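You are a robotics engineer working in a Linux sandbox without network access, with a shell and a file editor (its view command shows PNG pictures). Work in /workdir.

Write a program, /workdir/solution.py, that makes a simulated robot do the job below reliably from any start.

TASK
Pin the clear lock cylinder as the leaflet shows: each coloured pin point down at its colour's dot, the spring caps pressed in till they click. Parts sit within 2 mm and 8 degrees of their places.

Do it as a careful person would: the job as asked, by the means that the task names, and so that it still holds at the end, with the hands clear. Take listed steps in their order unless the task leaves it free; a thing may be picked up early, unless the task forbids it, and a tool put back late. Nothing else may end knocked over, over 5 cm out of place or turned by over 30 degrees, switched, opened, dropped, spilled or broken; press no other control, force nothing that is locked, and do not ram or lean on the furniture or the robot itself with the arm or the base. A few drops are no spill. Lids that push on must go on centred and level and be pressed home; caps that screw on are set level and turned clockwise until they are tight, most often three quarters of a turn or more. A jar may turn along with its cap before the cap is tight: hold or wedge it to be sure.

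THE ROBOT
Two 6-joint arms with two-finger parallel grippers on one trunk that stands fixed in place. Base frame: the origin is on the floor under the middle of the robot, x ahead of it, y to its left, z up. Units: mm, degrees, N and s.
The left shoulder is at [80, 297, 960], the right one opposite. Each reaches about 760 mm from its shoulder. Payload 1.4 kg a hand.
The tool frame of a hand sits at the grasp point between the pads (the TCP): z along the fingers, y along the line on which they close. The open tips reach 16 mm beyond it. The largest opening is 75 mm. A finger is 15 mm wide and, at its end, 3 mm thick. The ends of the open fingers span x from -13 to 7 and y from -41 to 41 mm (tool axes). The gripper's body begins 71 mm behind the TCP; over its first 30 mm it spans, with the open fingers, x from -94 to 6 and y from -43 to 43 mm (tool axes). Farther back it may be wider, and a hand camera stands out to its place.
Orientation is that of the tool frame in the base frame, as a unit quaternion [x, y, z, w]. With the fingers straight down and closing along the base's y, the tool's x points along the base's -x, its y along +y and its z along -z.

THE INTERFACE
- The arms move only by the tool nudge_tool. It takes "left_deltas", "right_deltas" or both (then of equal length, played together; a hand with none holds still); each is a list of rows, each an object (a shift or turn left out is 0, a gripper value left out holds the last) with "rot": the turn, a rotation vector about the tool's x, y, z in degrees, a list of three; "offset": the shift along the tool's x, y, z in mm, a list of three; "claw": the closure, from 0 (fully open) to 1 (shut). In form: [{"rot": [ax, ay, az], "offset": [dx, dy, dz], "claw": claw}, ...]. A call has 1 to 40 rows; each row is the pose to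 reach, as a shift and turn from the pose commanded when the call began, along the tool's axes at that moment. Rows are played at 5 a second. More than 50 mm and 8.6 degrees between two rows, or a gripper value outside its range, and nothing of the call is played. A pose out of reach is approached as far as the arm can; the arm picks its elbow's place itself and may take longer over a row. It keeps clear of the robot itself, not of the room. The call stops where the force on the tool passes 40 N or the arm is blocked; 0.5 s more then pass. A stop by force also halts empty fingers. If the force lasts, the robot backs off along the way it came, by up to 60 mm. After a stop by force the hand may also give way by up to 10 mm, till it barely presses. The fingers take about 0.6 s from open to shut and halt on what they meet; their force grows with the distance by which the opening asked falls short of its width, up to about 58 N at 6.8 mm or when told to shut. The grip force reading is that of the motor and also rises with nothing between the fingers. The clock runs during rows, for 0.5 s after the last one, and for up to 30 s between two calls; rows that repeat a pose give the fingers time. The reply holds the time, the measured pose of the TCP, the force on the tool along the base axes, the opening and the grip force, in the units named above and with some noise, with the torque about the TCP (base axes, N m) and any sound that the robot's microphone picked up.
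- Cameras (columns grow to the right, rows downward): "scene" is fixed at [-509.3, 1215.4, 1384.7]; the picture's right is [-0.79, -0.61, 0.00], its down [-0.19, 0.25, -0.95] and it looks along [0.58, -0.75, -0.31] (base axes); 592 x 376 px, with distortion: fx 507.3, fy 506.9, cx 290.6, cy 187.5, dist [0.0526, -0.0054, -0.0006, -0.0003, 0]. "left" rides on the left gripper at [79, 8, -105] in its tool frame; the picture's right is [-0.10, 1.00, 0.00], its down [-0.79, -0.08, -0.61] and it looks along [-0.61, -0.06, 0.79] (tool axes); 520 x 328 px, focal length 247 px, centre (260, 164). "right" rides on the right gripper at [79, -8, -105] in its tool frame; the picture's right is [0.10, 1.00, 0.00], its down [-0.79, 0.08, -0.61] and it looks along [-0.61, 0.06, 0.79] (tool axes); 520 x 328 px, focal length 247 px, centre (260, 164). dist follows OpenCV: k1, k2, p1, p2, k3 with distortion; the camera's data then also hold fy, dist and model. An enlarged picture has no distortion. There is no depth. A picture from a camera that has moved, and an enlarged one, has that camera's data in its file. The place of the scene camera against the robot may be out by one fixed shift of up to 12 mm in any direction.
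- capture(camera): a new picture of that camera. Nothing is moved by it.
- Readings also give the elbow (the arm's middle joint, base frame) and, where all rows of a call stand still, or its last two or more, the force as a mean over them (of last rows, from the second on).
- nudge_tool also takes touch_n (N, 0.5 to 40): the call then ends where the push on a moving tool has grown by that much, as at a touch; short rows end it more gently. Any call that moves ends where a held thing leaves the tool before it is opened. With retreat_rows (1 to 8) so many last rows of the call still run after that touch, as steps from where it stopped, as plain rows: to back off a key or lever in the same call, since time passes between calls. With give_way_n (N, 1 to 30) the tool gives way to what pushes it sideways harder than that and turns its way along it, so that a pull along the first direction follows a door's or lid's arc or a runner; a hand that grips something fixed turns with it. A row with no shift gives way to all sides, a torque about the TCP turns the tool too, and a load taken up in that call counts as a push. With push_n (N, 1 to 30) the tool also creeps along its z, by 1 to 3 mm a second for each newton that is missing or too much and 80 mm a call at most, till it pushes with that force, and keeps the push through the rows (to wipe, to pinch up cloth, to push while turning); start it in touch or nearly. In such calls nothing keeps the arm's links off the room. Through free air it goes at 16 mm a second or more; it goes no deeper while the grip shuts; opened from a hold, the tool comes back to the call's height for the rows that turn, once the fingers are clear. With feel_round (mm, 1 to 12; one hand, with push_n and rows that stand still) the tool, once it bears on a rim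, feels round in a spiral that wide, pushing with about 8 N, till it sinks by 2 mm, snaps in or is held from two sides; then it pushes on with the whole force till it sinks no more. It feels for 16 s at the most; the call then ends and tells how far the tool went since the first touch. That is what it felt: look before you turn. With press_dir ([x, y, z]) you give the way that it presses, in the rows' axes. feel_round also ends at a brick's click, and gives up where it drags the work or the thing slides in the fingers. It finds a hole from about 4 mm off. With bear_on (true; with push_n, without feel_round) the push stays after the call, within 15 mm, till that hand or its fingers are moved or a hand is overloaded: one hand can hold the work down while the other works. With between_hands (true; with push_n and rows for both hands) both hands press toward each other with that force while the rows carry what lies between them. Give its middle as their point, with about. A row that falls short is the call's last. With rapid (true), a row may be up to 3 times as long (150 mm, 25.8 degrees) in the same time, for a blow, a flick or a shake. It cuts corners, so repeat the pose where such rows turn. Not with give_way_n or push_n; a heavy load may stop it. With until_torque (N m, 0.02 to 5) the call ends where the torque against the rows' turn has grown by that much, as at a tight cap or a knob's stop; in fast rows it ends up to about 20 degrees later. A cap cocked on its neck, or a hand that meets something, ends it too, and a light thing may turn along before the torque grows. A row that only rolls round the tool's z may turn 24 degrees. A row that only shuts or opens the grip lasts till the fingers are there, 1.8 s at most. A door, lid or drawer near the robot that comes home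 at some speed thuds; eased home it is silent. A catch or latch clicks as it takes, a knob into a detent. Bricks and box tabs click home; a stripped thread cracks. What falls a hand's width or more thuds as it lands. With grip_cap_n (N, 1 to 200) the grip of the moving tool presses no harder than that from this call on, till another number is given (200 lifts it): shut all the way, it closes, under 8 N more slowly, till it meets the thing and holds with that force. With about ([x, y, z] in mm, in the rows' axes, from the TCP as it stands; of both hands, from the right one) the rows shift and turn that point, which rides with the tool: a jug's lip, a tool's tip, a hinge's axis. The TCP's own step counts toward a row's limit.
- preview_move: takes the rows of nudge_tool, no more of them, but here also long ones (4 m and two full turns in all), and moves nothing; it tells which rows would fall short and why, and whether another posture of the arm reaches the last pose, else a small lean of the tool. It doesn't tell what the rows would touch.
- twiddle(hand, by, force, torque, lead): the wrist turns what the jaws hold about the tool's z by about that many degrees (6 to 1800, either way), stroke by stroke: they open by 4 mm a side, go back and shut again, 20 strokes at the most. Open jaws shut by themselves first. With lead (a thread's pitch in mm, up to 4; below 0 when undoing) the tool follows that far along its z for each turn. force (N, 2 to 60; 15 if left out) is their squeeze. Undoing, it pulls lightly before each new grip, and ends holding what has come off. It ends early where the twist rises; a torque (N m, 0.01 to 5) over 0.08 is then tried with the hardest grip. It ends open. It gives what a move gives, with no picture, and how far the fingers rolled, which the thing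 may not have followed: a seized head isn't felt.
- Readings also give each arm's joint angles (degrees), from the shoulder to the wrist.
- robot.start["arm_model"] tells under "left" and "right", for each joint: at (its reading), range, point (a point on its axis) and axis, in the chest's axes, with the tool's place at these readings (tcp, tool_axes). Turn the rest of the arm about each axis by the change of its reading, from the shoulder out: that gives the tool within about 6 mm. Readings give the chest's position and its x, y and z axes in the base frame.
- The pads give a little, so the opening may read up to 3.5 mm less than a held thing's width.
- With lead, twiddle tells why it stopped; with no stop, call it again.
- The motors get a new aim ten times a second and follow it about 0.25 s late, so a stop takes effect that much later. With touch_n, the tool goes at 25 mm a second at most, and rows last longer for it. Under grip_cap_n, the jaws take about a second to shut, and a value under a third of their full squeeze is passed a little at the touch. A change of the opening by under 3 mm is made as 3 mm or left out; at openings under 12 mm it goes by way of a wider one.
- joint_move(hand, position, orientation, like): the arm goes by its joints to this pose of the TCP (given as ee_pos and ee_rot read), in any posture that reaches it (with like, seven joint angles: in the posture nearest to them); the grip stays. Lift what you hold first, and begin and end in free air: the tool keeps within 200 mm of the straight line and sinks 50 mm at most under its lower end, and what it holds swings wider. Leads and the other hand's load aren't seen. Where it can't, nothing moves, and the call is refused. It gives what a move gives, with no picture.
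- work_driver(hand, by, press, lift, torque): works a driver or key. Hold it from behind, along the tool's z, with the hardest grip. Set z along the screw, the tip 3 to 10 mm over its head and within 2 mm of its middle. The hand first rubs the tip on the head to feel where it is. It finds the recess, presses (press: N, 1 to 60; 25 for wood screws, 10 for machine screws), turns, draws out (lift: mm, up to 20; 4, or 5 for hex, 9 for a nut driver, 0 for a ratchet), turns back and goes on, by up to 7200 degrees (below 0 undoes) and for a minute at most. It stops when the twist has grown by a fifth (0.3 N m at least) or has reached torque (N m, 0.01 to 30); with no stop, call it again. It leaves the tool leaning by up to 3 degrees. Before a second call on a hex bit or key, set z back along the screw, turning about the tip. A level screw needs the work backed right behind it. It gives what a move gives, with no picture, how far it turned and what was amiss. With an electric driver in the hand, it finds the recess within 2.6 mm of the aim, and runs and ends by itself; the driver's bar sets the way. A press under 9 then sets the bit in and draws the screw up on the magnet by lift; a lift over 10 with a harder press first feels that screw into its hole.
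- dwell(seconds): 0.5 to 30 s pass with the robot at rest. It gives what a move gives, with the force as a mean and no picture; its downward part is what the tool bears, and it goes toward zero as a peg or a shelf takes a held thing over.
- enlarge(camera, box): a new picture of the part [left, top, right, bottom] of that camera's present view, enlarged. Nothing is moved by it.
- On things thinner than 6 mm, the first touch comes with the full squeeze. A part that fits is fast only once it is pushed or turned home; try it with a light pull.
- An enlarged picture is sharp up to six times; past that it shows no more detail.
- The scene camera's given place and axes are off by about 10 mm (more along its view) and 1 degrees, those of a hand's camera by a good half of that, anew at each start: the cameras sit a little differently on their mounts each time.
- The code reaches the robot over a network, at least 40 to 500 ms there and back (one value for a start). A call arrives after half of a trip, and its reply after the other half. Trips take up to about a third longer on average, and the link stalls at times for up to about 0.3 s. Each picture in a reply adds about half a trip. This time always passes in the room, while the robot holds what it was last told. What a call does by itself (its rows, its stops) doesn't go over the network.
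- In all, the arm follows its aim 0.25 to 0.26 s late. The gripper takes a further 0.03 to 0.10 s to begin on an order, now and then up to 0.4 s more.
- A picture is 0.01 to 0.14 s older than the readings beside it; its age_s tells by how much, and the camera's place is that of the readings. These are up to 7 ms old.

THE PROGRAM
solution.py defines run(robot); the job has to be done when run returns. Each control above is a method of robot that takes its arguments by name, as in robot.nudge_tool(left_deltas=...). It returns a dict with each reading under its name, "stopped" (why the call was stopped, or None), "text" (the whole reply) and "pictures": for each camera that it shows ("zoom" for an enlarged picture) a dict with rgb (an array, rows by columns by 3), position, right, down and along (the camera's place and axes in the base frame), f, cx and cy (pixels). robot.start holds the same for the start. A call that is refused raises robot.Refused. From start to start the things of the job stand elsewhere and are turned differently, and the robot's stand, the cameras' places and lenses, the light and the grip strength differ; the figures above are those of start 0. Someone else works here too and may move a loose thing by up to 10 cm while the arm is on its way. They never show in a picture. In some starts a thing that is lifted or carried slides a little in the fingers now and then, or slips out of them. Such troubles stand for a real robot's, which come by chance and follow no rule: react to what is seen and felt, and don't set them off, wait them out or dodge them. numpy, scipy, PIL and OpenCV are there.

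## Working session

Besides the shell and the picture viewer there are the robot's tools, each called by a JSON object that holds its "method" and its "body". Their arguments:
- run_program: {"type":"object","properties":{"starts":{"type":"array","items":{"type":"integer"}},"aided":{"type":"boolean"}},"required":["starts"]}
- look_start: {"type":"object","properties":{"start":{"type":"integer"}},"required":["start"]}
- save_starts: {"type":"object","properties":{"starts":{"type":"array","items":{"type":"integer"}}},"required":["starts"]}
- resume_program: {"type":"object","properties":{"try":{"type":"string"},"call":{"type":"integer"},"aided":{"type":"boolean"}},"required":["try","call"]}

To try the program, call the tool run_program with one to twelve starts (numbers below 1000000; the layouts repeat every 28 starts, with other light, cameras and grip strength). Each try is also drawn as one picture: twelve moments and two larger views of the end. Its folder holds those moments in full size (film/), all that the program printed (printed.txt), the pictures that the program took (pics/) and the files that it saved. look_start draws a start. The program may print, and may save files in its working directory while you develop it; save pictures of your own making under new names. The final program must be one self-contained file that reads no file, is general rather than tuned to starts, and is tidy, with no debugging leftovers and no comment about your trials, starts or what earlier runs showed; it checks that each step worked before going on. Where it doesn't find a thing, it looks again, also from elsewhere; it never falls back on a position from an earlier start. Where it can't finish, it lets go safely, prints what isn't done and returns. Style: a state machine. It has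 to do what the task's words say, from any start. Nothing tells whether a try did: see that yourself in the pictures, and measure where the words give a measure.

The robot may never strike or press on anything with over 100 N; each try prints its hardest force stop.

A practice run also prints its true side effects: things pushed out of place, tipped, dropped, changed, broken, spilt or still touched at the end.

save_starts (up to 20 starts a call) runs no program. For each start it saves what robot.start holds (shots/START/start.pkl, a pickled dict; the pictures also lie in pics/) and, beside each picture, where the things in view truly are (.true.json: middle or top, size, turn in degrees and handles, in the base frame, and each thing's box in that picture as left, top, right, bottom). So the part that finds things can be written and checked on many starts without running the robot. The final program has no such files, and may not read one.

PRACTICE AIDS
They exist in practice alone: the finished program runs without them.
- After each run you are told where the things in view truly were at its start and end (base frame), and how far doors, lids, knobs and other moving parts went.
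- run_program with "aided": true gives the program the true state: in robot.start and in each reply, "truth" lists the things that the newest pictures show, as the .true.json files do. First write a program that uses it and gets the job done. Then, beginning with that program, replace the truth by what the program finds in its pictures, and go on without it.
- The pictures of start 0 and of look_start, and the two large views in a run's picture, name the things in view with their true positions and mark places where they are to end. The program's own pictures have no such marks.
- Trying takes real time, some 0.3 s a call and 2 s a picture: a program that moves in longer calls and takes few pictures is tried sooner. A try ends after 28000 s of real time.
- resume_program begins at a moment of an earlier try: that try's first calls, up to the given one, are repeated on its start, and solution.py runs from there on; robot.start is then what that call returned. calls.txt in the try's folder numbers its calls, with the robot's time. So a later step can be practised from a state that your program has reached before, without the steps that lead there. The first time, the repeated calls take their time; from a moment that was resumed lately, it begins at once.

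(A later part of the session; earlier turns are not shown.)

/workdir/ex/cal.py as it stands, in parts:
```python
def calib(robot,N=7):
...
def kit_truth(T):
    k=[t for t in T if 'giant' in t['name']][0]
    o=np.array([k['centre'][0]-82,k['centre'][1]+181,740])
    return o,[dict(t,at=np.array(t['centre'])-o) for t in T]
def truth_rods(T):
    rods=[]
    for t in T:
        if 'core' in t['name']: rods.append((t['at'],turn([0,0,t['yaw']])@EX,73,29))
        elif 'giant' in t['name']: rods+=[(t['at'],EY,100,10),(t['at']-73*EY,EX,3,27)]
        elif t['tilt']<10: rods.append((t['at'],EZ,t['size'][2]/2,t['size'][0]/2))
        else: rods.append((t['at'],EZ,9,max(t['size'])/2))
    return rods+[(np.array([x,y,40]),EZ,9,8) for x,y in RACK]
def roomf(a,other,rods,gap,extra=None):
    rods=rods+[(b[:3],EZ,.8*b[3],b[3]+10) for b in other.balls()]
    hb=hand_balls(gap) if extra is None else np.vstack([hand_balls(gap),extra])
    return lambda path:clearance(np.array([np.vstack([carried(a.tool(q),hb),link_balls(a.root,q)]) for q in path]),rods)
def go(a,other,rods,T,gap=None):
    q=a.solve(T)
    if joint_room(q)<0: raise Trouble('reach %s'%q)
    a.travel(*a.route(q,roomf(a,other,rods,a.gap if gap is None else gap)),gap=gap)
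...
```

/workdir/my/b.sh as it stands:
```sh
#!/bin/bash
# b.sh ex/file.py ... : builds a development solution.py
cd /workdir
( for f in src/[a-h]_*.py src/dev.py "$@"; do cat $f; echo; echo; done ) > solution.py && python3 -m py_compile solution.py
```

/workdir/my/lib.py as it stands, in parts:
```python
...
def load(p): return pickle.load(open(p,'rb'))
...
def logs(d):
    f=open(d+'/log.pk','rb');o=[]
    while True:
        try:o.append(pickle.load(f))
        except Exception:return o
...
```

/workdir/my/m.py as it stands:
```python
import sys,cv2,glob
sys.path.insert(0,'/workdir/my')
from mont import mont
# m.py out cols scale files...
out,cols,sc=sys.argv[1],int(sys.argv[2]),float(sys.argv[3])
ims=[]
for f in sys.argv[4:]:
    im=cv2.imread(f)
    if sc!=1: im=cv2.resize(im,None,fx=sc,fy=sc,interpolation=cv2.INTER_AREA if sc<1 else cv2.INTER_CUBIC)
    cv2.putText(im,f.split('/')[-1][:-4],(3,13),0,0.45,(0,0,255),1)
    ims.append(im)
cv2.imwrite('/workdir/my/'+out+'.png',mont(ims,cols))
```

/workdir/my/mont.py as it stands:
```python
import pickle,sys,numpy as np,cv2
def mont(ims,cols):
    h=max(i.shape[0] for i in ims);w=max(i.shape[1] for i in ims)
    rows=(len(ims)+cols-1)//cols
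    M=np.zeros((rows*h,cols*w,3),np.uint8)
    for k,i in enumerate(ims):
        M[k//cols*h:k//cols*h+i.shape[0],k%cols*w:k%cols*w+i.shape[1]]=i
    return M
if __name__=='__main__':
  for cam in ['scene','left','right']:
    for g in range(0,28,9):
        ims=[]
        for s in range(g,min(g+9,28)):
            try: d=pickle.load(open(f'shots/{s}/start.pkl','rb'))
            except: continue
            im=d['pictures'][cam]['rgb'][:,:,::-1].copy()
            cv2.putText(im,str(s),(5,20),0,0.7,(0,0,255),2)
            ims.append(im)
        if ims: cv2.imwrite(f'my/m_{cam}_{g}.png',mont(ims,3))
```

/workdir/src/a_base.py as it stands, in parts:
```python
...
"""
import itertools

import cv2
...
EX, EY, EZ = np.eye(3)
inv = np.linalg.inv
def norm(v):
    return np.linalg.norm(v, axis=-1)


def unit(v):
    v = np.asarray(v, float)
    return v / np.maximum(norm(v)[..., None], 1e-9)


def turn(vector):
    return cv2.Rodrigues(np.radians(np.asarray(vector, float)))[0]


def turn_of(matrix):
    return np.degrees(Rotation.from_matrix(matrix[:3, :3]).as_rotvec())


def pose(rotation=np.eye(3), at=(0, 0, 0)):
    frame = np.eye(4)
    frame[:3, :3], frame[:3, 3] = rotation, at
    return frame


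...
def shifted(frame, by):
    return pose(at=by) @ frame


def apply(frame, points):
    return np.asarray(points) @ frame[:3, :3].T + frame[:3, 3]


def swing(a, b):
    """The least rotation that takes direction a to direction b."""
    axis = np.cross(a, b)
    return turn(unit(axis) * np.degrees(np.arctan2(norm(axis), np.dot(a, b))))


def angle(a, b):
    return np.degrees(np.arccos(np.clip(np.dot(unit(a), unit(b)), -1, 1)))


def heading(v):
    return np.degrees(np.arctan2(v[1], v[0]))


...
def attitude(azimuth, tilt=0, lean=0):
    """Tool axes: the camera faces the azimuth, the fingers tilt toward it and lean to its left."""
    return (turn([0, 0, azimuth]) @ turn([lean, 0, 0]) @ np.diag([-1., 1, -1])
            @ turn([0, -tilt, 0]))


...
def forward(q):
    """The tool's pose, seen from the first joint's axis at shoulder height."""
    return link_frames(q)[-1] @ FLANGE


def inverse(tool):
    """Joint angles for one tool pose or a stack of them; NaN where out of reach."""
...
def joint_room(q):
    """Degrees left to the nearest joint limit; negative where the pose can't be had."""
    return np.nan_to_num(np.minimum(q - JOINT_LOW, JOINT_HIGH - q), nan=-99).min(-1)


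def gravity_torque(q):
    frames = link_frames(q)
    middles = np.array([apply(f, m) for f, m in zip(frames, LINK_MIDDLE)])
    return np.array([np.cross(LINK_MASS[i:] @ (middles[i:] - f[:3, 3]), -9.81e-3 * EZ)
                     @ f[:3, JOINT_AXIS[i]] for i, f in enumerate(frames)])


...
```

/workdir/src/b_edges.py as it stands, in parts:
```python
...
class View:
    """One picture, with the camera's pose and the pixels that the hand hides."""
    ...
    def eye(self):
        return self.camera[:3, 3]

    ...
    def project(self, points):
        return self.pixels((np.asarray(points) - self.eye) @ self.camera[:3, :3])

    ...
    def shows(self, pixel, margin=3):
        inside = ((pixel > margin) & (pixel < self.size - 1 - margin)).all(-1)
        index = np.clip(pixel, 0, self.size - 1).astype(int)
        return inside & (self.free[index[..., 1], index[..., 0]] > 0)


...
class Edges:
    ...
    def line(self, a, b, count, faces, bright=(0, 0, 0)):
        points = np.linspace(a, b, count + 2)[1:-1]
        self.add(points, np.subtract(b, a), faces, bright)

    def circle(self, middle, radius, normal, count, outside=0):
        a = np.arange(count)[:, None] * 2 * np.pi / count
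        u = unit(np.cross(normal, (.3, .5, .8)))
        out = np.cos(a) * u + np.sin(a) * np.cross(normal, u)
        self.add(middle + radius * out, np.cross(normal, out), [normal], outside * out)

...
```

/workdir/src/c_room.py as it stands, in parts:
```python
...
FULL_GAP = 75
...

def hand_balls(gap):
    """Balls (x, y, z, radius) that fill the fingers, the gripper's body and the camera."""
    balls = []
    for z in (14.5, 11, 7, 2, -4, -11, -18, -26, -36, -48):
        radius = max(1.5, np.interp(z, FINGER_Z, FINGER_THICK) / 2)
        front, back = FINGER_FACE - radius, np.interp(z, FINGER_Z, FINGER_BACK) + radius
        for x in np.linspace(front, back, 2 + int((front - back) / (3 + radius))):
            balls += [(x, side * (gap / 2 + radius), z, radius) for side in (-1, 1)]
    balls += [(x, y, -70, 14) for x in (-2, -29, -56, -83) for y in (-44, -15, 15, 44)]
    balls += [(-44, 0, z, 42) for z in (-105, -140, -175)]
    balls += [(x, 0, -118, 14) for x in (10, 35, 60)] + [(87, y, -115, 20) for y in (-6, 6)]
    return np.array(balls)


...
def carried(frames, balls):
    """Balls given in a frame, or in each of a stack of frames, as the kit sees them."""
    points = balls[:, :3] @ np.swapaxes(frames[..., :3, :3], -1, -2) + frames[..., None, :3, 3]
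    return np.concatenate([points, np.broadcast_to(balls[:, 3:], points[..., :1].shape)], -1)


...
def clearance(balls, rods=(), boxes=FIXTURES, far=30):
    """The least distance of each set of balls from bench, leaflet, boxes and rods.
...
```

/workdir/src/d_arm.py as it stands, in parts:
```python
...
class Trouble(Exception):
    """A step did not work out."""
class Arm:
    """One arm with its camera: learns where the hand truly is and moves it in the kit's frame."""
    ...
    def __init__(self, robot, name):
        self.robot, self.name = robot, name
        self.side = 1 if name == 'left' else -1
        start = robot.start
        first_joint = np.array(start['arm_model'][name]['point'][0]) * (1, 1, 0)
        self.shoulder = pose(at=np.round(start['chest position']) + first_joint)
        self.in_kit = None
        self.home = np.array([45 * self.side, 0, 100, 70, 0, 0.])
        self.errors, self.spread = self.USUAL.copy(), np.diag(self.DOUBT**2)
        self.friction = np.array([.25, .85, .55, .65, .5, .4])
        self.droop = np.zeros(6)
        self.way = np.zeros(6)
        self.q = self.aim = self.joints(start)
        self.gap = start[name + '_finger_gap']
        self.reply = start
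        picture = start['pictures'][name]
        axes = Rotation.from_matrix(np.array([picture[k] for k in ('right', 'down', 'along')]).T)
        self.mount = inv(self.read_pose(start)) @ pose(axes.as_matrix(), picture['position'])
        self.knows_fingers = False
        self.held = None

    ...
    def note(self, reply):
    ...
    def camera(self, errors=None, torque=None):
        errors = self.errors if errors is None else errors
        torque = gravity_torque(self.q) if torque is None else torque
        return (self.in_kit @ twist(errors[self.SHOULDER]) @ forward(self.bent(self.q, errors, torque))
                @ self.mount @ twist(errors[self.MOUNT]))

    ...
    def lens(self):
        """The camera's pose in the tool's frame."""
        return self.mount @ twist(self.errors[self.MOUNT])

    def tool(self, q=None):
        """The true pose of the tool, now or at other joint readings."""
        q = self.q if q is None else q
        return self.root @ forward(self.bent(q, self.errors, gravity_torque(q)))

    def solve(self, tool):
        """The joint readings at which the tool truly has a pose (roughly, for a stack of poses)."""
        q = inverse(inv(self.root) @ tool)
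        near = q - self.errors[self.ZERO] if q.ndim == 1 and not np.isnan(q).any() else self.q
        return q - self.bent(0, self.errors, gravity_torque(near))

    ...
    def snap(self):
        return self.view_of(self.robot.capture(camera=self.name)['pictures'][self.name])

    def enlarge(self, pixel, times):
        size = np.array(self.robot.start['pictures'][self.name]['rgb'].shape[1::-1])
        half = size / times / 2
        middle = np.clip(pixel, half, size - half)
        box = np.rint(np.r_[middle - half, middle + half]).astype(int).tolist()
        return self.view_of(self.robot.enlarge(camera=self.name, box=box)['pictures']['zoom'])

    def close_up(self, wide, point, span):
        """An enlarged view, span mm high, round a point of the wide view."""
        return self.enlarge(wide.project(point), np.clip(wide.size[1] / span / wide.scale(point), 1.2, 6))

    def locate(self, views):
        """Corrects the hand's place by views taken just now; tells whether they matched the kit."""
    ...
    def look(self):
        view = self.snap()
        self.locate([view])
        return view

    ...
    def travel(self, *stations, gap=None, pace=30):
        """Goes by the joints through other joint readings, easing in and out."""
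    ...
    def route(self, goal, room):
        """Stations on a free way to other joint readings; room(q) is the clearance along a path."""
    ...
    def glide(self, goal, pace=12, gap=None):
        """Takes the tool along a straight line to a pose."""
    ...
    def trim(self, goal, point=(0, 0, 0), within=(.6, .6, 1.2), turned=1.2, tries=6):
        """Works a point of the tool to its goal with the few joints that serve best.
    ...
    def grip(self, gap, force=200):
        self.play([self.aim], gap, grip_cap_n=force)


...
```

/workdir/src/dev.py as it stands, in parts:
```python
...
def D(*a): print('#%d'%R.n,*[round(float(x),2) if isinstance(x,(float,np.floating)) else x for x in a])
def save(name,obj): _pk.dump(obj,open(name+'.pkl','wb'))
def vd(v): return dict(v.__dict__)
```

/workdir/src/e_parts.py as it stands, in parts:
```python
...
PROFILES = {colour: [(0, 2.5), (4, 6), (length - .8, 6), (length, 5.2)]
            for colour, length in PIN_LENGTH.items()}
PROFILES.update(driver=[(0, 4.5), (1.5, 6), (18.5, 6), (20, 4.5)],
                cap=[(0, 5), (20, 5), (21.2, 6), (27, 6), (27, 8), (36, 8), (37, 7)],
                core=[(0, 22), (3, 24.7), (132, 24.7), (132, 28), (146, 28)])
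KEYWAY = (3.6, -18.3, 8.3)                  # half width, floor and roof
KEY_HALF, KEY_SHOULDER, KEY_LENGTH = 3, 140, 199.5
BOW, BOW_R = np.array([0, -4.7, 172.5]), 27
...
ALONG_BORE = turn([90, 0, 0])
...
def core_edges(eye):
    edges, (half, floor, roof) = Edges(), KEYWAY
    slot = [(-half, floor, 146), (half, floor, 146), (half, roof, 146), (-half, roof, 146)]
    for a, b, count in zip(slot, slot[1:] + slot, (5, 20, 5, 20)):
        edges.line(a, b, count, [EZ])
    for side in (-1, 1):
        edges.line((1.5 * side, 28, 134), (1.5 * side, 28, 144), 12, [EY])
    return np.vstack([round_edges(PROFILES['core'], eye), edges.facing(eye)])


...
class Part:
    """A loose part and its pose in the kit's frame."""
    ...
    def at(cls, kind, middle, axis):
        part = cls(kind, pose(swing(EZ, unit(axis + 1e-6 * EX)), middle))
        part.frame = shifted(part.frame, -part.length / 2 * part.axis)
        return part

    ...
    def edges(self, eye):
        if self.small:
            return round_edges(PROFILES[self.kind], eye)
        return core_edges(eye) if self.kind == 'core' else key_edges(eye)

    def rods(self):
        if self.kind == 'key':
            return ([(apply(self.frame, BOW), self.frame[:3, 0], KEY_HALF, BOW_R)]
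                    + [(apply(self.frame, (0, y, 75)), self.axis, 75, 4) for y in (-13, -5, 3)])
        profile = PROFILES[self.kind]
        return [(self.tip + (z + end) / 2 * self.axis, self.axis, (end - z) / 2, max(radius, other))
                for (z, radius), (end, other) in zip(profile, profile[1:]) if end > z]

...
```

View /workdir/my/a.png

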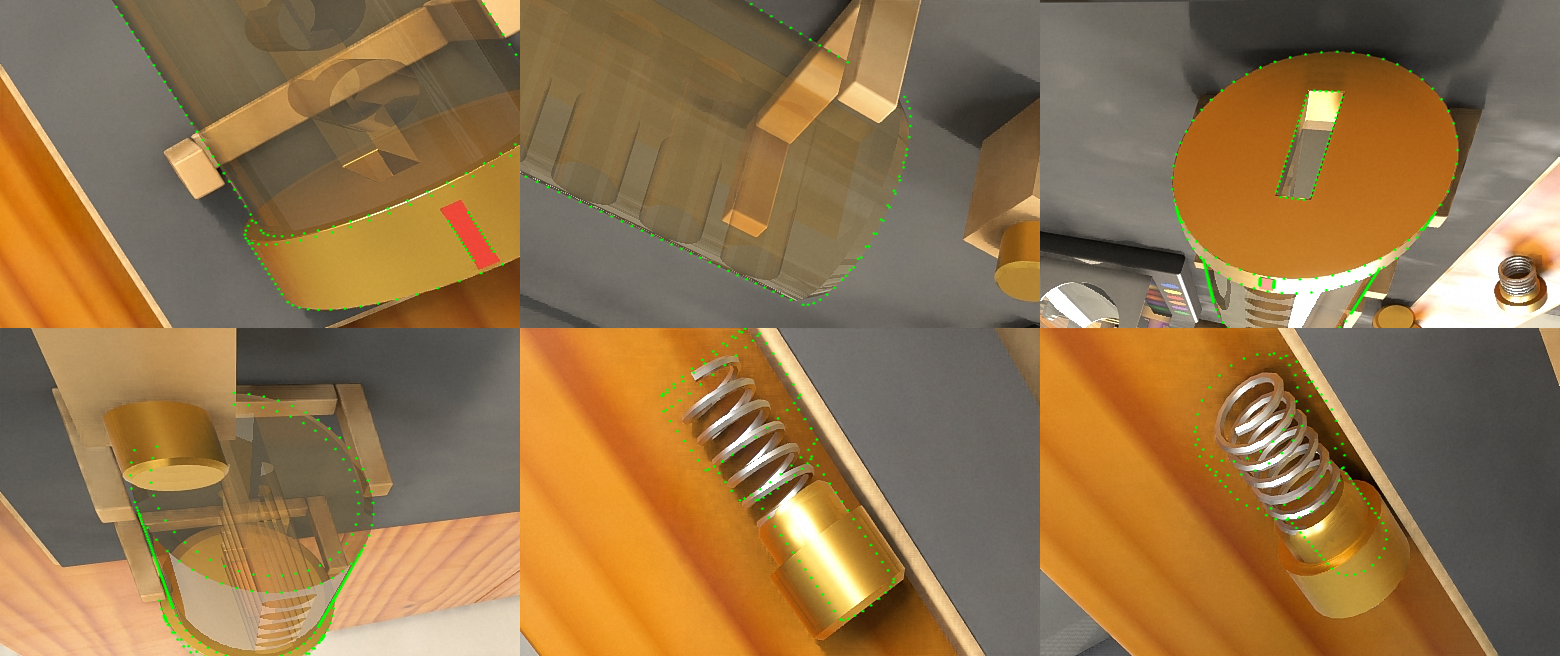

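```bash
cd /workdir && sed -i "s/turn(\[0,0,88\])/turn([0,0,-92])/; /^Q=opt(Part('core'/d; /^for q in Q: print/d; /(22,27,29,31)/d" my/t.py && python3 my/t.py && sed -i 's/core=\[(0, 22), (3, 24.7), (132, 24.7), (132, 28), (146, 28)\]/core=[(0, 22), (2.5, 24.7), (129.8, 24.7), (129.8, 28), (146, 28)]/; s/(1.5 \* side, 28, 134)/(1.5 * side, 28, 132)/' src/e_parts.py
cat > my/t.py <<'EOF'
exec(open('/workdir/my/lib.py').read())
# reach study for core and key grasps
def room(org,side,T): return joint_room(inverse(shifted(T,(org[0]-60,org[1]-300*side,-220))))
ORG=[(450,0),(450,-100),(500,50),(500,-150),(550,50),(550,-150),(600,0),(600,-100),(612,-100)]
def G(c,zdir,at,p0):
    y=unit(c);z=unit(zdir);Rr=np.c_[np.cross(y,z),y,z];return pose(Rr,at-Rr@p0)
key=Part('key',pose(ALONG_BORE,(82,-82,44.8)));core=Part('core',pose(ALONG_BORE,(-5,105,59.6)))
for org in ORG:
  o=[]
  for phi in (28,40,50,60,70):
    ok=[]
    for t in range(0,80,5):
        p=np.radians(phi);tt=np.radians(t);c=np.array([0,np.cos(p),np.sin(p)]);z=np.cos(tt)*np.array([0,np.sin(p),-np.cos(p)])+np.sin(tt)*EX
        T=G(c,z,apply(key.frame,BOW),np.array([0,0,6.]));Ts=np.array([T,shifted(T,(0,0,25)),shifted(T,(-87,30,15)),shifted(T,(-87,181,15))])
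        r=room(org,-1,Ts).min();cl=[clearance(carried(T,hand_balls(62))),clearance(carried(Ts[-1],hand_balls(62)),core.rods())]
        if r>3 and min(cl)>1: ok.append('%d'%t)
    o.append('%d:%s'%(phi,ok[0]+'-'+ok[-1] if ok else '-'))
  ok=[]
  for t in range(-20,80,5):
    T=pose(attitude(90,t),apply(key.frame,BOW));Ts=np.array([T,shifted(T,(0,0,25)),shifted(T,(-87,30,15)),shifted(T,(-87,181,15))])
    if room(org,-1,Ts).min()>3 and clearance(carried(T,hand_balls(20)))>2 and clearance(carried(Ts[-1],hand_balls(20)),core.rods())>2: ok.append(t)
  print(org,o,'flat',ok)
EOF
python3 my/t.py
```

```text
[ 5.25 20.   20.7   6.   26.   36.    6.  ] 0.6606474899184355
(450, 0) ['28:-', '40:-', '50:-', '60:-', '70:-'] flat [20, 25, 30, 35, 40, 45, 50, 55, 60]
(450, -100) ['28:-', '40:-', '50:-', '60:-', '70:-'] flat [20, 25, 30, 35, 40]
(500, 50) ['28:-', '40:-', '50:-', '60:-', '70:-'] flat [20, 25, 30, 35, 40, 45, 50, 55, 60]
(500, -150) ['28:-', '40:-', '50:-', '60:-', '70:-'] flat []
(550, 50) ['28:-', '40:-', '50:-', '60:-', '70:-'] flat []
(550, -150) ['28:-', '40:-', '50:-', '60:-', '70:-'] flat []
(600, 0) ['28:-', '40:-', '50:-', '60:-', '70:-'] flat []
(600, -100) ['28:-', '40:-', '50:-', '60:-', '70:-'] flat []
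(612, -100) ['28:-', '40:-', '50:-', '60:-', '70:-'] flat []
```

```bash
cd /workdir && cat >> my/t.py <<'EOF'
org=(600,-100)
for phi in (28,40,50,60):
    for t in range(20,80,10):
        p=np.radians(phi);tt=np.radians(t);c=np.array([0,np.cos(p),np.sin(p)]);z=np.cos(tt)*np.array([0,np.sin(p),-np.cos(p)])+np.sin(tt)*EX
        T=G(c,z,apply(key.frame,BOW),np.array([0,0,8.]));Ts=np.array([T,shifted(T,(0,0,25)),shifted(T,(-87,30,15)),shifted(T,(-87,181,15))])
        B=hand_balls(62);cl=clearance(carried(T,B)[:,None]);c2=clearance(carried(Ts[-1],B)[:,None],core.rods())
        print(phi,t,room(org,-1,Ts).round(),inverse(shifted(T,(org[0]-60,org[1]+300,-220))).round(),cl.min().round(),B[cl.argmin()].round(),c2.min().round(),B[c2.argmin()].round())
EOF
python3 my/t.py | tail -24
```

```text
28 20 [-99. -99.  29.  41.] [-13.  nan  nan  nan  30.  -4.] 6.0 [  5. -32.  14.   2.] -1.0 [ 5. 32. 14.  2.]
28 30 [-99. -99.  53.  61.] [-13.  nan  nan  nan  31.   2.] 5.0 [  5. -32.  14.   2.] -1.0 [ 5. 32. 14.  2.]
28 40 [27. 26. 55. 67.] [-13.  71.  48.  22.  30.   8.] 5.0 [  5. -32.  14.   2.] -1.0 [ 5. 32. 14.  2.]
28 50 [49. 49. 57. 59.] [-13.  63.  70.  -3.  28.  13.] -2.0 [  87.    6. -115.   20.] -1.0 [ 5. 32. 14.  2.]
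28 60 [54. 57. 45. 41.] [-13.  60.  84. -25.  25.  18.] -15.0 [  87.    6. -115.   20.] -1.0 [ 5. 32. 14.  2.]
28 70 [40. 43. 25. 24.] [-12.  61.  92. -45.  21.  23.] -20.0 [  87.   -6. -115.   20.] -14.0 [  87.   -6. -115.   20.]
40 20 [-99. -99.  22.  44.] [-16.  nan  nan  nan  42.  -3.] 1.0 [  5. -32.  14.   2.] 1.0 [ 5. 32. 14.  2.]
40 30 [-99. -99.  42.  51.] [-16.  nan  nan  nan  42.   5.] 1.0 [  5. -32.  14.   2.] 1.0 [ 5. 32. 14.  2.]
40 40 [22. 21. 44. 57.] [-16.  76.  43.  22.  41.  14.] 1.0 [  5. -32.  14.   2.] 1.0 [ 5. 32. 14.  2.]
40 50 [47. 47. 47. 52.] [-16.  66.  68.  -6.  37.  22.] -1.0 [  87.    6. -115.   20.] 1.0 [ 5. 32. 14.  2.]
40 60 [50. 51. 41. 34.] [-15.  64.  82. -28.  33.  29.] -15.0 [  87.    6. -115.   20.] 1.0 [  87.   -6. -115.   20.]
40 70 [37. 40. 21. 18.] [-14.  64.  90. -48.  26.  34.] -20.0 [  87.   -6. -115.   20.] -10.0 [  87.   -6. -115.   20.]
50 20 [-99. -99.  13.  37.] [-18.  nan  nan  nan  52.  -3.] -2.0 [  5. -32.  14.   2.] 4.0 [ 5. 32. 14.  2.]
50 30 [-99. -99.  32.  42.] [-18.  nan  nan  nan  52.   9.] -2.0 [  5. -32.  14.   2.] 4.0 [ 5. 32. 14.  2.]
50 40 [18. 18. 35. 48.] [-18.  80.  39.  20.  49.  21.] -2.0 [  5. -32.  14.   2.] 4.0 [ 5. 32. 14.  2.]
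50 50 [39. 39. 40. 44.] [-18.  70.  65. -10.  45.  31.] -2.0 [  5. -32.  14.   2.] 4.0 [ 5. 32. 14.  2.]
50 60 [46. 46. 36. 28.] [-17.  67.  80. -33.  38.  38.] -15.0 [  87.    6. -115.   20.] -3.0 [ -2. -44. -70.  14.]
50 70 [34. 37. 17. 13.] [-16.  67.  88. -51.  30.  44.] -20.0 [  87.   -6. -115.   20.] -6.0 [  87.   -6. -115.   20.]
60 20 [-99. -99. -99.  28.] [-19.  nan  nan  nan  62.  -3.] -2.0 [  5. -33.  11.   2.] 8.0 [ 5. 32. 14.  2.]
60 30 [-99. -99.  23.  33.] [-20.  nan  nan  nan  61.  14.] -2.0 [  4. -33.   7.   2.] 8.0 [ 5. 32. 14.  2.]
60 40 [14. 16. 27. 41.] [-20.  85.  35.  15.  57.  29.] -2.0 [  4. -33.   7.   2.] 7.0 [ -2. -44. -70.  14.]
60 50 [33. 33. 33. 34.] [-19.  74.  63. -17.  51.  41.] -2.0 [  4. -33.   7.   2.] -4.0 [ -2. -44. -70.  14.]
60 60 [41. 41. 29. 20.] [-18.  71.  77. -38.  43.  49.] -15.0 [  87.   -6. -115.   20.] -5.0 [ -2. -44. -70.  14.]
60 70 [30. 32. 13.  8.] [-17.  71.  86. -55.  34.  55.] -16.0 [  87.   -6. -115.   20.] -7.0 [-29. -44. -70.  14.]
```

```bash
cd /workdir && sed -i 's/cap=\[(0, 5), (20, 5), (21.2, 6), (27, 6), (27, 8), (36, 8), (37, 7)\]/cap=[(0, 5.1), (20, 5.1), (21, 6), (26.3, 6), (26.3, 8), (35.7, 8), (36.7, 7)]/' src/e_parts.py && cat > src/g_plan.py <<'EOF'
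# ---------------------------------------------------------------- choosing grips and viewpoints

Grip = collections.namedtuple('Grip', 'frame width cost')
Plan = collections.namedtuple('Plan', 'cost arm part grip pick site put')


def pinch(axes, on_part, on_pads):
    """The tool's pose that brings a point between the pads to a point of the part."""
    return pose(axes, np.subtract(on_part, axes @ on_pads))


@functools.cache
def grips(kind):
    """The ways to hold a part, as tool poses in its frame."""
    found, level = [], ALONG_BORE.T
    if kind == 'core':
        for tilt, lean in itertools.product(range(0, 60, 10), range(-40, 41, 8)):
            cost = abs(tilt - 35) / 20 + abs(lean) / 20
            found += [Grip(pinch(level @ attitude(way, tilt, lean), z * EZ, (-3, 0, 2)), width, cost + extra)
                      for way, z, width, extra in ((90, 140, 56, 1), (90, 144, 56, 3),
                                                   (90, 85, 49.4, 0), (-90, 75, 49.4, 0))]
    elif kind == 'key':
        found += [Grip(pinch(level @ attitude(90, tilt), BOW - 4 * EZ, (-3, 0, 2)), 2 * KEY_HALF,
                       abs(tilt - 35) / 20) for tilt in range(20, 61, 5)]
        for slant, tilt, deep in itertools.product((30, 35, 40), range(15, 55, 5), (8, 10)):
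            axes = level @ attitude(0, tilt, slant)
            shoulder = ((0, 12.3, KEY_SHOULDER) - BOW) @ axes[:, 1]
            found.append(Grip(pinch(axes, BOW + (shoulder - BOW_R) / 2 * axes[:, 1], (0, 0, deep)),
                              shoulder + BOW_R, deep / 2 + abs(tilt - 25) / 20))
    else:
        top, width = PROFILES[kind][-1][0], 2 * PROFILES[kind][-2][1]
        for tilt, down, shallow in itertools.product(range(-110, 151, 5), (1, 3, 5, 8), (0, 2, 4)):
            if down < 8 or kind != 'cap':
                cost = shallow + (5 - min(down, 5))**2 / 5 + abs(tilt - 25) / 25
                found.append(Grip(pinch(attitude(0, tilt), (top - down) * EZ, (1, 0, 9 + shallow)),
                                  width, cost))
    return found


class Site:
    """Where a part is to be let go: its poses there (one will do), and the way it comes in."""

    def __init__(self, frames, approach, mouth=None):
        self.frames, self.approach, self.mouth = np.array(frames), np.array(approach), mouth


SPINS = np.array([pose(turn([0, 0, a])) for a in range(0, 360, 10)])


def hole(x, y, z):
    return Site(shifted(SPINS, (x, y, z)), 14 * EZ, np.array([x, y, z], float))


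def reach_of(grip):
    """How far a small part that stands upright reaches below the fingers."""
    balls = carried(grip, hand_balls(0)[:16])
    return (balls[..., 2] - balls[..., 3]).min(-1)


def sink_of(grip):
    """How deep into a hole the part is taken before it is let go."""
    return np.minimum(reach_of(grip) - 1.5, 14)


def posture_cost(arm, tools, approach):
    """For a stack of poses, each reached by a straight approach: infinite where out of reach."""
    cost = 0
    for share in (0, 1):
        q = arm.solve(shifted(tools, share * approach))
        room = np.minimum(joint_room(q), np.nan_to_num(q[..., 2] - 22) / 2)
        cost = cost + np.where(room > 3, np.maximum(14 - room, 0)**2 / 30
                               + (q[..., 4] / 40)**2 + (q[..., 5] / 90)**2, np.inf)
    return cost


def crowding_cost(tools, approach, gap, rods):
    sweep = np.array([shifted(tools, share * approach) for share in (0, .3, 1)])
    room = clearance(carried(sweep, hand_balls(gap)), rods, far=6).min(0)
    return np.where(room > .4, np.maximum(5 - room, 0)**2 / 2, np.inf)


def opening(grip):
    return min(grip.width + 10, FULL_GAP)


def lift_of(part):
    return (28 if part.small else 45) * EZ


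def best_plan(arm, part, site, rods, limit=np.inf):
    """The cheapest way for an arm to take a part to a site, if there is one under the limit."""
    options, best = grips(part.kind), None
    frames = np.array([grip.frame for grip in options])
    picks = (part.frame @ SPINS if part.small else part.frame[None]) @ frames[:, None]
    puts = site.frames @ frames[:, None]
    own = np.array([grip.cost for grip in options])
    if part.small and site.mouth is not None:
        sink = sink_of(frames)
        puts[..., 2, 3] -= sink[:, None]
        own = own + np.where(sink > 5, np.maximum(10 - sink, 0)**2 / 3, np.inf)
    pick_cost = posture_cost(arm, picks, lift_of(part))
    put_cost = posture_cost(arm, puts, site.approach)
    least = own + pick_cost.min(1) + put_cost.min(1)
    for k in np.argsort(least):
        if least[k] >= limit:
            break
        cost, chosen = own[k], []
        for tools, costs, approach in ((picks[k], pick_cost[k], lift_of(part)),
                                       (puts[k], put_cost[k], site.approach)):
            hopeful = cost + costs < limit
            if not hopeful.any():
                break
            costs = costs[hopeful] + crowding_cost(tools[hopeful], approach, opening(options[k]), rods)
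            cost += costs.min()
            chosen.append(tools[hopeful][costs.argmin()])
        if len(chosen) == 2 and cost < limit:
            best, limit = Plan(cost, arm, part, options[k], chosen[0], site, chosen[1]), cost
    return best


@functools.cache
def glances():
    """Tool axes, each with a direction in the picture's free half and a share of the distance."""
    draws = np.random.default_rng(0).uniform((-170, -30, -45, -.6, -.42, .9),
                                             (170, 80, 45, .6, -.2, 1.5), (5000, 6))
    return (np.array([attitude(*draw[:3]) for draw in draws]),
            unit(np.c_[draws[:, 3:5], np.ones(len(draws))]), draws[:, 5])


def viewpoint(arm, point, distance, fault, rods, room=18):
    """Joint readings from which the camera sees a point; fault(eyes) rates the camera's places."""
    axes, sights, shares = glances()
    eyes = point - np.einsum('nij,nj->ni', axes @ arm.lens[:3, :3], sights) * shares[:, None] * distance
    tools = np.tile(np.eye(4), (len(axes), 1, 1))
    tools[:, :3, :3], tools[:, :3, 3] = axes, eyes - axes @ arm.lens[:3, 3]
    q = arm.solve(tools)
    cost = fault(eyes) + 20 * shares + np.abs(q - arm.q).max(1) / 12 + (q[:, 4] / 25)**2
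    fit = (joint_room(q) > 5) & (q[:, 2] > 35) & (q[:, 2] < 150) & (tools[:, 2, 3] > 70)
    order = np.nonzero(fit)[0][np.argsort(cost[fit])]
    for some in np.array_split(order, 1 + len(order) // 40) if len(order) else []:
        free = clearance(carried(tools[some], hand_balls(arm.gap)), rods, far=room + 1) > room
        if free.any():
            return q[some[free.argmax()]]
    raise Trouble(f'the {arm.name} camera finds no place to look from')
EOF
python3 - <<'EOF'
p='/workdir/src/a_base.py';s=open(p).read()
s=s.replace("import itertools\n","import collections\nimport functools\nimport itertools\n")
open(p,'w').write(s)
p='/workdir/src/c_room.py';s=open(p).read()
s=s.replace("def hand_balls(gap):","@functools.cache\ndef hand_balls(gap):")
open(p,'w').write(s)
p='/workdir/src/d_arm.py';s=open(p).read()
s=s.replace("""        size = np.array(self.robot.start['pictures'][self.name]['rgb'].shape[1::-1])
        half = size / times / 2
        middle = np.clip(pixel, half, size - half)
""","""        half = self.wide.size / times / 2
        middle = np.clip(pixel, half, self.wide.size - half)
""")
s=s.replace("        self.knows_fingers = False\n","        self.wide = View(picture)\n        self.knows_fingers = False\n")
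s=s.replace('''    def close_up(self, wide, point, span):
        """An enlarged view, span mm high, round a point of the wide view."""
''','''    def close_up(self, point, span):
        """An enlarged view, span mm high, round a point."""
        wide = self.wide
        wide.camera = self.camera()
''')
open(p,'w').write(s)
p='/workdir/src/e_parts.py';s=open(p).read()
s=s.replace("""        part = cls(kind, pose(swing(EZ, unit(axis + 1e-6 * EX)), middle))
""","""        part = cls(kind, pose(turn([0, 0, heading(axis) + 90]) @ turn([angle(axis, EZ), 0, 0]), middle))
""")
open(p,'w').write(s)
EOF
cat >> src/dev.py <<'EOF'
def _st(a): return {k:(vd(v) if k=='wide' else v) for k,v in a.__dict__.items() if k!='robot'}
def ckpt(name,arms,extra=None): save('ck_'+name,([_st(a) for a in arms],extra,R.n));D('CKPT',name)
def restore(path):
    st,extra,R.n=_pk.load(open(path,'rb'));arms=[]
    for d in st:
        a=Arm.__new__(Arm);a.__dict__.update(d);a.robot=R;w=View.__new__(View);w.__dict__.update(d['wide']);a.wide=w;arms.append(a)
    return arms,extra
def draw(name,views,parts):
    ims=[]
    for v in views:
        im=v.rgb[:,:,::-1].copy()
        for p in parts:
            P=apply(p.frame,p.edges(apply(inv(p.frame),v.eye))[:,0]);px=v.project(P)
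            for q in px[v.shows(px)]: cv2.circle(im,tuple(np.rint(q*16).astype(int).tolist()),10,(0,255,0),-1,cv2.LINE_AA,4)
        ims.append(im[::-1,::-1])
    cv2.imwrite('d_%03d_%s.jpg'%(R.n,name),np.hstack(ims))
EOF
cat > ex/e2.py <<'EOF'
def measure(a,o,part,hold,S,spans,about=None):
    a.look();part=Part(part.kind,a.tool()@hold)
    vs=[x.close_up(apply(part.frame,(0,0,z)),s) for x,z,s in spans]
    p,sh=part.fit(vs,np.diag(S)**2,about);d=inv(part.frame)@p.frame
    D('measure',p.kind,a.match,sh,'shift',d[:3,3],turn_of(d),'tip',p.tip,turn_of(p.frame[:3,:3]@(np.eye(3) if p.small else ALONG_BORE.T)));draw(p.kind,vs,[p])
    return inv(a.tool())@p.frame
def st(a,hold,txt=''):
    f=a.tool()@hold;D(txt,'tip',f[:3,3],turn_of(f[:3,:3]@ALONG_BORE.T),'off',a.aim+a.droop-a.q,a.reply[a.name+'_ft_force'],a.gap)
@dev
def run(robot):
    arms,T=calib(robot);o,T=kit_truth(T);L,a=arms
    ckpt('cal',arms,T)
    small=truth_rods([t for t in T if 'core' not in t['name'] and 'giant' not in t['name']])
    core=Part('core',pose(ALONG_BORE,(-105,-131,40.2)));key=Part('key',pose(ALONG_BORE,(82,-82,44.8)))
    seat=pose(ALONG_BORE,(-5,104.8,59.6));rods=small+key.rods()
    pl=best_plan(a,core,Site([seat],-140*EY),rods);D(pl.cost,pl.grip.cost,a.solve(pl.pick),a.solve(pl.put),pl.pick[:3,2])
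    go(a,L,rods+core.rods(),shifted(pl.pick,45*EZ),72);a.look()
    vs=[a.close_up(apply(core.frame,120*EZ),110)];core,sh=core.fit(vs,np.eye(6));D(sh,core.tip);draw('pre',vs,[core])
    G=core.frame@pl.grip.frame;a.glide(G,6);a.trim(G,within=(1,1,1.5));a.grip(0);hold=inv(a.tool())@core.frame;st(a,hold,'gripped')
    a.glide(shifted(G,45*EZ),6);st(a,hold,'lifted');D(a.q-a.solve(shifted(G,45*EZ)))
    a.droop=a.q-a.solve(shifted(G,45*EZ));a.glide(shifted(G,50*EZ),6);st(a,hold,'lifted')
    H=shifted(seat,-142*EY)
    a.glide(shifted(H,25*EZ)@inv(hold));a.glide(H@inv(hold));st(a,hold,'hover')
    P=np.array([-5,-45,60.]);rr=rods+[(b[:3],EZ,b[3],b[3]+20) for b in a.balls()]
    L.travel(*L.route(viewpoint(L,P,220,lambda e:60*norm(unit(P-e)-unit([1,-.5,-.5])),rr),roomf(L,a,rods,0)));L.locate([L.snap(),L.close_up((-5,0,60),150)]);D(L.match,L.camera()[:3,3])
    for i in range(2):
        hold=measure(a,L,core,hold,[1,1,1,1.5,1,1.5],[(a,120,100),(L,30,90)],140*EZ)
        H=shifted(seat,-134*EY);a.trim(H@inv(hold),hold[:3,3],(.6,1.5,.6),.7);st(a,hold,'trimmed')
    ckpt('core',arms,(T,hold))
    for y in (-122,-100,-60,-20,0,15,40):
        a.glide(shifted(seat,y*EY)@inv(hold),5);st(a,hold,'in %d'%y)
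    a.glide(a.tool(),5);st(a,hold,'relax')
    hold=measure(a,L,core,hold,[1,1,1,1.5,1,1.5],[(a,140,70),(L,130,90)],140*EZ);core=Part('core',a.tool()@hold)
    a.grip(70);a.glide(shifted(a.tool(),(0,-30,15)))
    hold=measure(a,L,core,inv(a.tool())@core.frame,[1,1,1,.3,.3,1.5],[(a,140,70),(L,130,90)],140*EZ);core=Part('core',a.tool()@hold)
    ckpt('key',arms,(T,core.frame))
EOF
my/b.sh ex/cal.py ex/e2.py
```

```text
(no output)
```

{"method": "run_program", "body": {"starts": [20], "aided": true}}

```text
start 20: the program ran to its end; ended at 182 s after 98 calls; force stops 0; side effects: none; picture: runs/013_start20/film.png
truly, at the start (base frame, mm): cylinder core middle [495.0, -304.0, 780.0], turned -90.0 degrees; giant key middle [682.0, -281.0, 780.0], turned -90.0 degrees; green key pin middle [442.0, 73.0, 763.0], turned 161.0 degrees; driver pin middle [578.0, 166.0, 761.0], turned -173.0 degrees; purple key pin middle [540.0, 85.0, 768.0], turned -90.0 degrees; driver pin middle [591.0, 135.0, 757.0], turned -92.0 degrees; orange key pin middle [538.0, 287.0, 754.0], turned 27.0 degrees; driver pin middle [593.0, 100.0, 761.0], turned 133.0 degrees; red key pin middle [476.0, 271.0, 750.0], turned 102.0 degrees; driver pin middle [632.0, 161.0, 761.0], turned 92.0 degrees; yellow key pin middle [444.0, 135.0, 762.0], turned -165.0 degrees; driver pin middle [683.0, 140.0, 761.0], turned -90.0 degrees; blue key pin middle [540.0, 140.0, 766.0], turned -90.0 degrees; driver pin middle [673.0, 112.0, 761.0], turned -103.0 degrees; spring cap middle [431.0, 3.0, 747.0], turned 160.0 degrees; spring cap middle [478.0, -24.0, 771.0], turned -90.0 degrees
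truly, at the end (base frame, mm): cylinder core middle [591.0, -201.0, 783.0], turned -100.0 degrees; giant key middle [682.0, -281.0, 780.0], turned -90.0 degrees; green key pin middle [442.0, 73.0, 763.0], turned 161.0 degrees; driver pin middle [578.0, 166.0, 761.0], turned -173.0 degrees; purple key pin middle [540.0, 85.0, 768.0], turned -90.0 degrees; driver pin middle [591.0, 135.0, 757.0], turned -92.0 degrees; orange key pin middle [538.0, 287.0, 754.0], turned 27.0 degrees; driver pin middle [593.0, 100.0, 761.0], turned 133.0 degrees; red key pin middle [476.0, 271.0, 750.0], turned 102.0 degrees; driver pin middle [632.0, 161.0, 761.0], turned 92.0 degrees; yellow key pin middle [444.0, 135.0, 762.0], turned -165.0 degrees; driver pin middle [683.0, 140.0, 761.0], turned -90.0 degrees; blue key pin middle [540.0, 140.0, 766.0], turned -90.0 degrees; driver pin middle [673.0, 112.0, 761.0], turned -103.0 degrees; spring cap middle [431.0, 3.0, 747.0], turned 160.0 degrees; spring cap middle [478.0, -24.0, 771.0], turned -90.0 degrees
```

```bash
cd /workdir && sed -n '/CKPT cal/,$p' runs/013_start20/out.txt | cut -c1-220; ls runs/013_start20/d_*; python3 my/m.py a 2 .7 $(ls runs/013_start20/d_* | tail -n 4)
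```

```text
#48 CKPT cal
#48 17.85 4.15 [ -12.84   42.91   91.76   42.08   21.25 -105.86] [ 15.75  65.39  44.36  56.33  17.46 -75.73] [ 0.13  0.34 -0.93]
#51 0.83 [-105.47 -131.03   40.16]
#53 gripped tip [-105.47 -131.03   40.16] [-0.01 -0.04  0.01] off [ 0.1   0.72  0.08 -0.03 -0.32 -0.02] [-1.3, -0.7, 1.7] 55.1
#54 lifted tip [-113.3  -129.01   75.75] [ 0.45  2.2  -0.21] off [-0.2  -1.83 -1.59  0.76  0.67  0.42] [-1.6, 0.1, -4.7] 55.1
#54 [ 0.21  1.1   1.13 -0.21 -0.19 -0.14]
#55 lifted tip [-103.97 -134.69   93.02] [-0.1   0.97 -1.08] off [ 0.02 -1.18  0.33 -0.39  0.97  0.03] [-0.4, 0.4, -4.7] 55.1
#57 hover tip [ -5.6  -41.99  58.14] [-1.14  0.36 -0.23] off [ 0.41  0.89  0.9  -1.34  1.53 -0.21] [0.1, 0.0, -1.5] 55.1
#60 0.57 [-174.23   55.98  150.22]
#63 measure core 0.51 0.76 shift [ 2.26 -0.26  0.32] [-0.4  -1.04  0.27] tip [ -4.56 -41.17  56.34] [-1.42  0.32 -1.08]
#69 trimmed tip [ -4.67 -32.19  58.42] [-1.25 -0.18 -0.17] off [ 0.39  0.35  0.33 -0.56  0.74  0.02] [-0.5, -0.5, -2.6] 55.1
#72 measure core 0.55 0.65 shift [0.33 0.45 0.25] [ 0.09 -0.12  0.1 ] tip [ -4.34 -32.69  58.9 ] [-1.17 -0.27 -0.33]
#78 trimmed tip [ -5.29 -31.24  58.49] [-1.06  0.19 -0.64] off [ 0.42  0.33  0.26 -0.54  1.39  0.3 ] [-0.4, 0.5, -3.4] 55.1
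#78 CKPT core
#79 in -122 tip [  0.06 -24.43  60.55] [-1.04 -0.44 -0.79] off [ 0.67  0.79  0.37 -1.    1.63  0.2 ] [-3.6, -1.2, -1.1] 55.1
#80 in -100 tip [  0.3  -23.15  52.76] [-2.66  0.64 -2.42] off [ 2.27  0.77  0.88 -1.68  3.1   0.52] [-5.6, -5.1, -0.9] 55.1
#81 in -60 tip [  6.58 -24.    42.66] [-8.33  1.51 -5.63] off [ 4.56  1.11  0.21 -4.21  8.39  0.59] [-5.6, -11.1, -0.4] 55.1
#82 STOP None ['right hand out of reach, approached as far as the arm can: row 22 (row 22: the arm would meet the other arm; short by 4.0 mm and 0.0 degrees)']
#83 in -20 tip [  8.46 -23.39  36.04] [-12.86   2.49  -7.86] off [ 0.66  1.2   1.11 -0.62  0.74 -0.01] [5.2, -1.0, 1.6] 55.1
#84 STOP None ['right hand out of reach, approached as far as the arm can: row 20 (row 20: the arm would meet the other arm; short by 5.0 mm and 1.0 degrees)']
#85 in 0 tip [  8.64 -24.26  33.44] [-14.71   3.49  -9.01] off [ 0.64  1.05  1.14 -0.54  0.66  0.05] [0.6, 0.0, -1.8] 55.1
#86 STOP None ['right hand out of reach, approached as far as the arm can: row 18 (row 18: the arm would meet the other arm; short by 4.0 mm and 0.0 degrees)']
#87 in 15 tip [  9.46 -24.75  32.35] [-16.21   3.9  -10.16] off [ 0.57  1.14  1.1  -0.54  0.67 -0.1 ] [5.9, -0.4, -1.2] 55.1
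#88 STOP None ['right hand out of reach, approached as far as the arm can: row 16 (row 16: the arm would meet the other arm; short by 4.0 mm and 0.0 degrees)']
#89 in 40 tip [  9.48 -25.59  31.52] [-17.68   4.73 -11.63] off [ 0.6   1.09  1.13 -0.58  0.42 -0.08] [3.7, 0.6, -1.2] 55.1
#90 relax tip [  8.72 -26.97  31.62] [-17.8    4.95 -11.67] off [ 0.25  0.38  0.47 -0.68  0.31 -0.02] [-4.1, -0.6, -3.9] 55.1
#93 measure core 0.72 0.41 shift [-1.03  6.44 -1.1 ] [ 2.69  0.53 -0.71] tip [  8.75 -25.87  36.94] [-15.1    5.53 -11.5 ]
#98 measure core 0.68 0.26 shift [ 2.24 -0.32 -0.1 ] [ 0.05 -0.04 -0.18] tip [ 10.83 -24.7   37.17] [-14.97   5.56 -11.39]
#98 CKPT key
calls 98 real 174 cpu 3
runs/013_start20/d_051_pre.jpg
runs/013_start20/d_063_core.jpg
runs/013_start20/d_072_core.jpg
runs/013_start20/d_093_core.jpg
runs/013_start20/d_098_core.jpg
```

View /workdir/my/a.png

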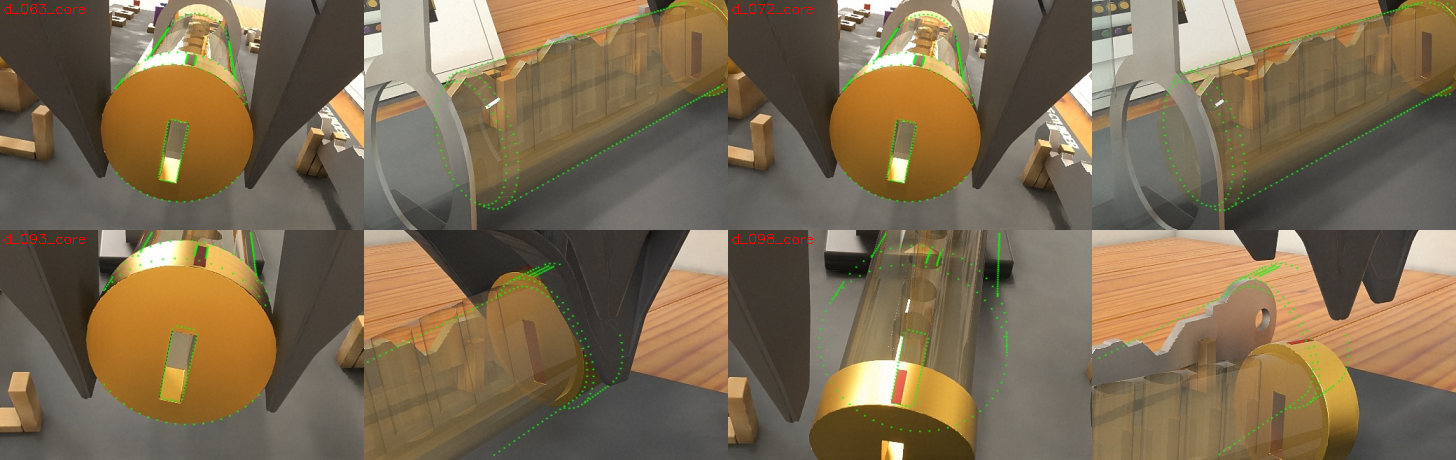

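```bash
cd /workdir && cat >> my/lib.py <<'EOF'
def moves(d):
    Lg=logs(d);rb=type('R',(),dict(start=Lg[0][2]));A={n:Arm(rb,n) for n in('left','right')};out=dict(left=[],right=[])
    for i,(name,k,r) in enumerate(Lg):
        if name=='joint_move': a=A[k['hand']];a.aim=a.q;a.note(r)
        if name=='nudge_tool':
            for h,a in A.items():
                if h+'_deltas' in k:
                    aims=np.array([a.aim]+[inverse(forward(a.aim)@pose(turn(w['rot']),w['offset'])) for w in k[h+'_deltas']]);q0=a.q;a.aim=aims[-1];a.note(r)
                    out[h].append(dict(n=i,aims=aims,q0=q0,q=a.q,r=r))
    return out
EOF
cat > my/t.py <<'EOF'
exec(open('/workdir/my/lib.py').read())
X=[]
for d in ['runs/011_start%d'%s for s in (12,14,17,21)]+['runs/012_start3','runs/012_start20','runs/010_start9']:
    for h,M in moves(d).items():
        lim=80 if '011' in d else 117 if '012' in d else 999
        X.append([(m['aims'][-1]-m['q'],m['aims'][-1]-m['aims'][-4],gravity_torque(m['q']),m['q']-m['q0']) for m in M if len(m['aims'])>5 and m['n']<lim])
for j in range(6):
    P=[];res=[]
    for x in X:
        x=np.array(x)[:,:,j];x=x[(np.abs(x[:,3])>1.5)&(x[:,1]*x[:,3]>0)];s=np.sign(x[:,1])
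        A=np.c_[s*0+1,s]
        if j in(1,2,3,4): A=np.c_[A,x[:,2],s*np.abs(x[:,2])]
        A=np.c_[A,np.tanh(x[:,1]/2)]
        p=np.linalg.solve(A.T@A+1e-2*np.eye(A.shape[1]),A.T@x[:,0]);P.append(p);res+=list(x[:,0]-A@p)
    print(j,'mean',np.mean(P,0),'sd',np.std(P,0),'res',np.std(res).round(3),len(res))
im=np.full((520,1560,3),255,np.uint8)
for j in range(6):
  for i,x in enumerate(X):
    x=np.array(x)[:,:,j];x=x[(np.abs(x[:,3])>1.5)&(x[:,1]*x[:,3]>0)]
    for o,v,t,_ in x:
        col=[(255,0,0),(0,150,0),(0,0,255),(0,0,0),(200,0,200),(0,160,200),(160,160,0)][i//2]
        cv2.circle(im,(int(130+260*j+120*np.tanh(v/2)),int(130-o*100)),1,col,-1)
        cv2.circle(im,(int(130+260*j+120*t/[1,12,7,2,1,1][j]),int(390-o*100)),1,col,-1)
cv2.line(im,(0,130),(1560,130),(0,0,0));cv2.line(im,(0,390),(1560,390),(0,0,0));cv2.imwrite('my/a.png',im)
EOF
python3 my/t.py
```

```text
0 mean [-0.    0.29  0.  ] sd [0.04 0.09 0.11] res 0.089 227
1 mean [-0.03  0.07 -0.01  0.07  0.21] sd [0.26 0.25 0.03 0.03 0.22] res 0.164 238
2 mean [-0.22 -0.26  0.02  0.13  0.16] sd [1.59 1.04 0.29 0.2  0.27] res 0.225 258
3 mean [ 0.09  0.33 -0.12  0.15  0.26] sd [0.15 0.19 0.29 0.37 0.2 ] res 0.186 259
4 mean [0.01 0.38 0.32 0.2  0.28] sd [0.06 0.18 0.35 0.37 0.18] res 0.137 195
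5 mean [0.01 0.22 0.23] sd [0.03 0.21 0.21] res 0.141 223
```

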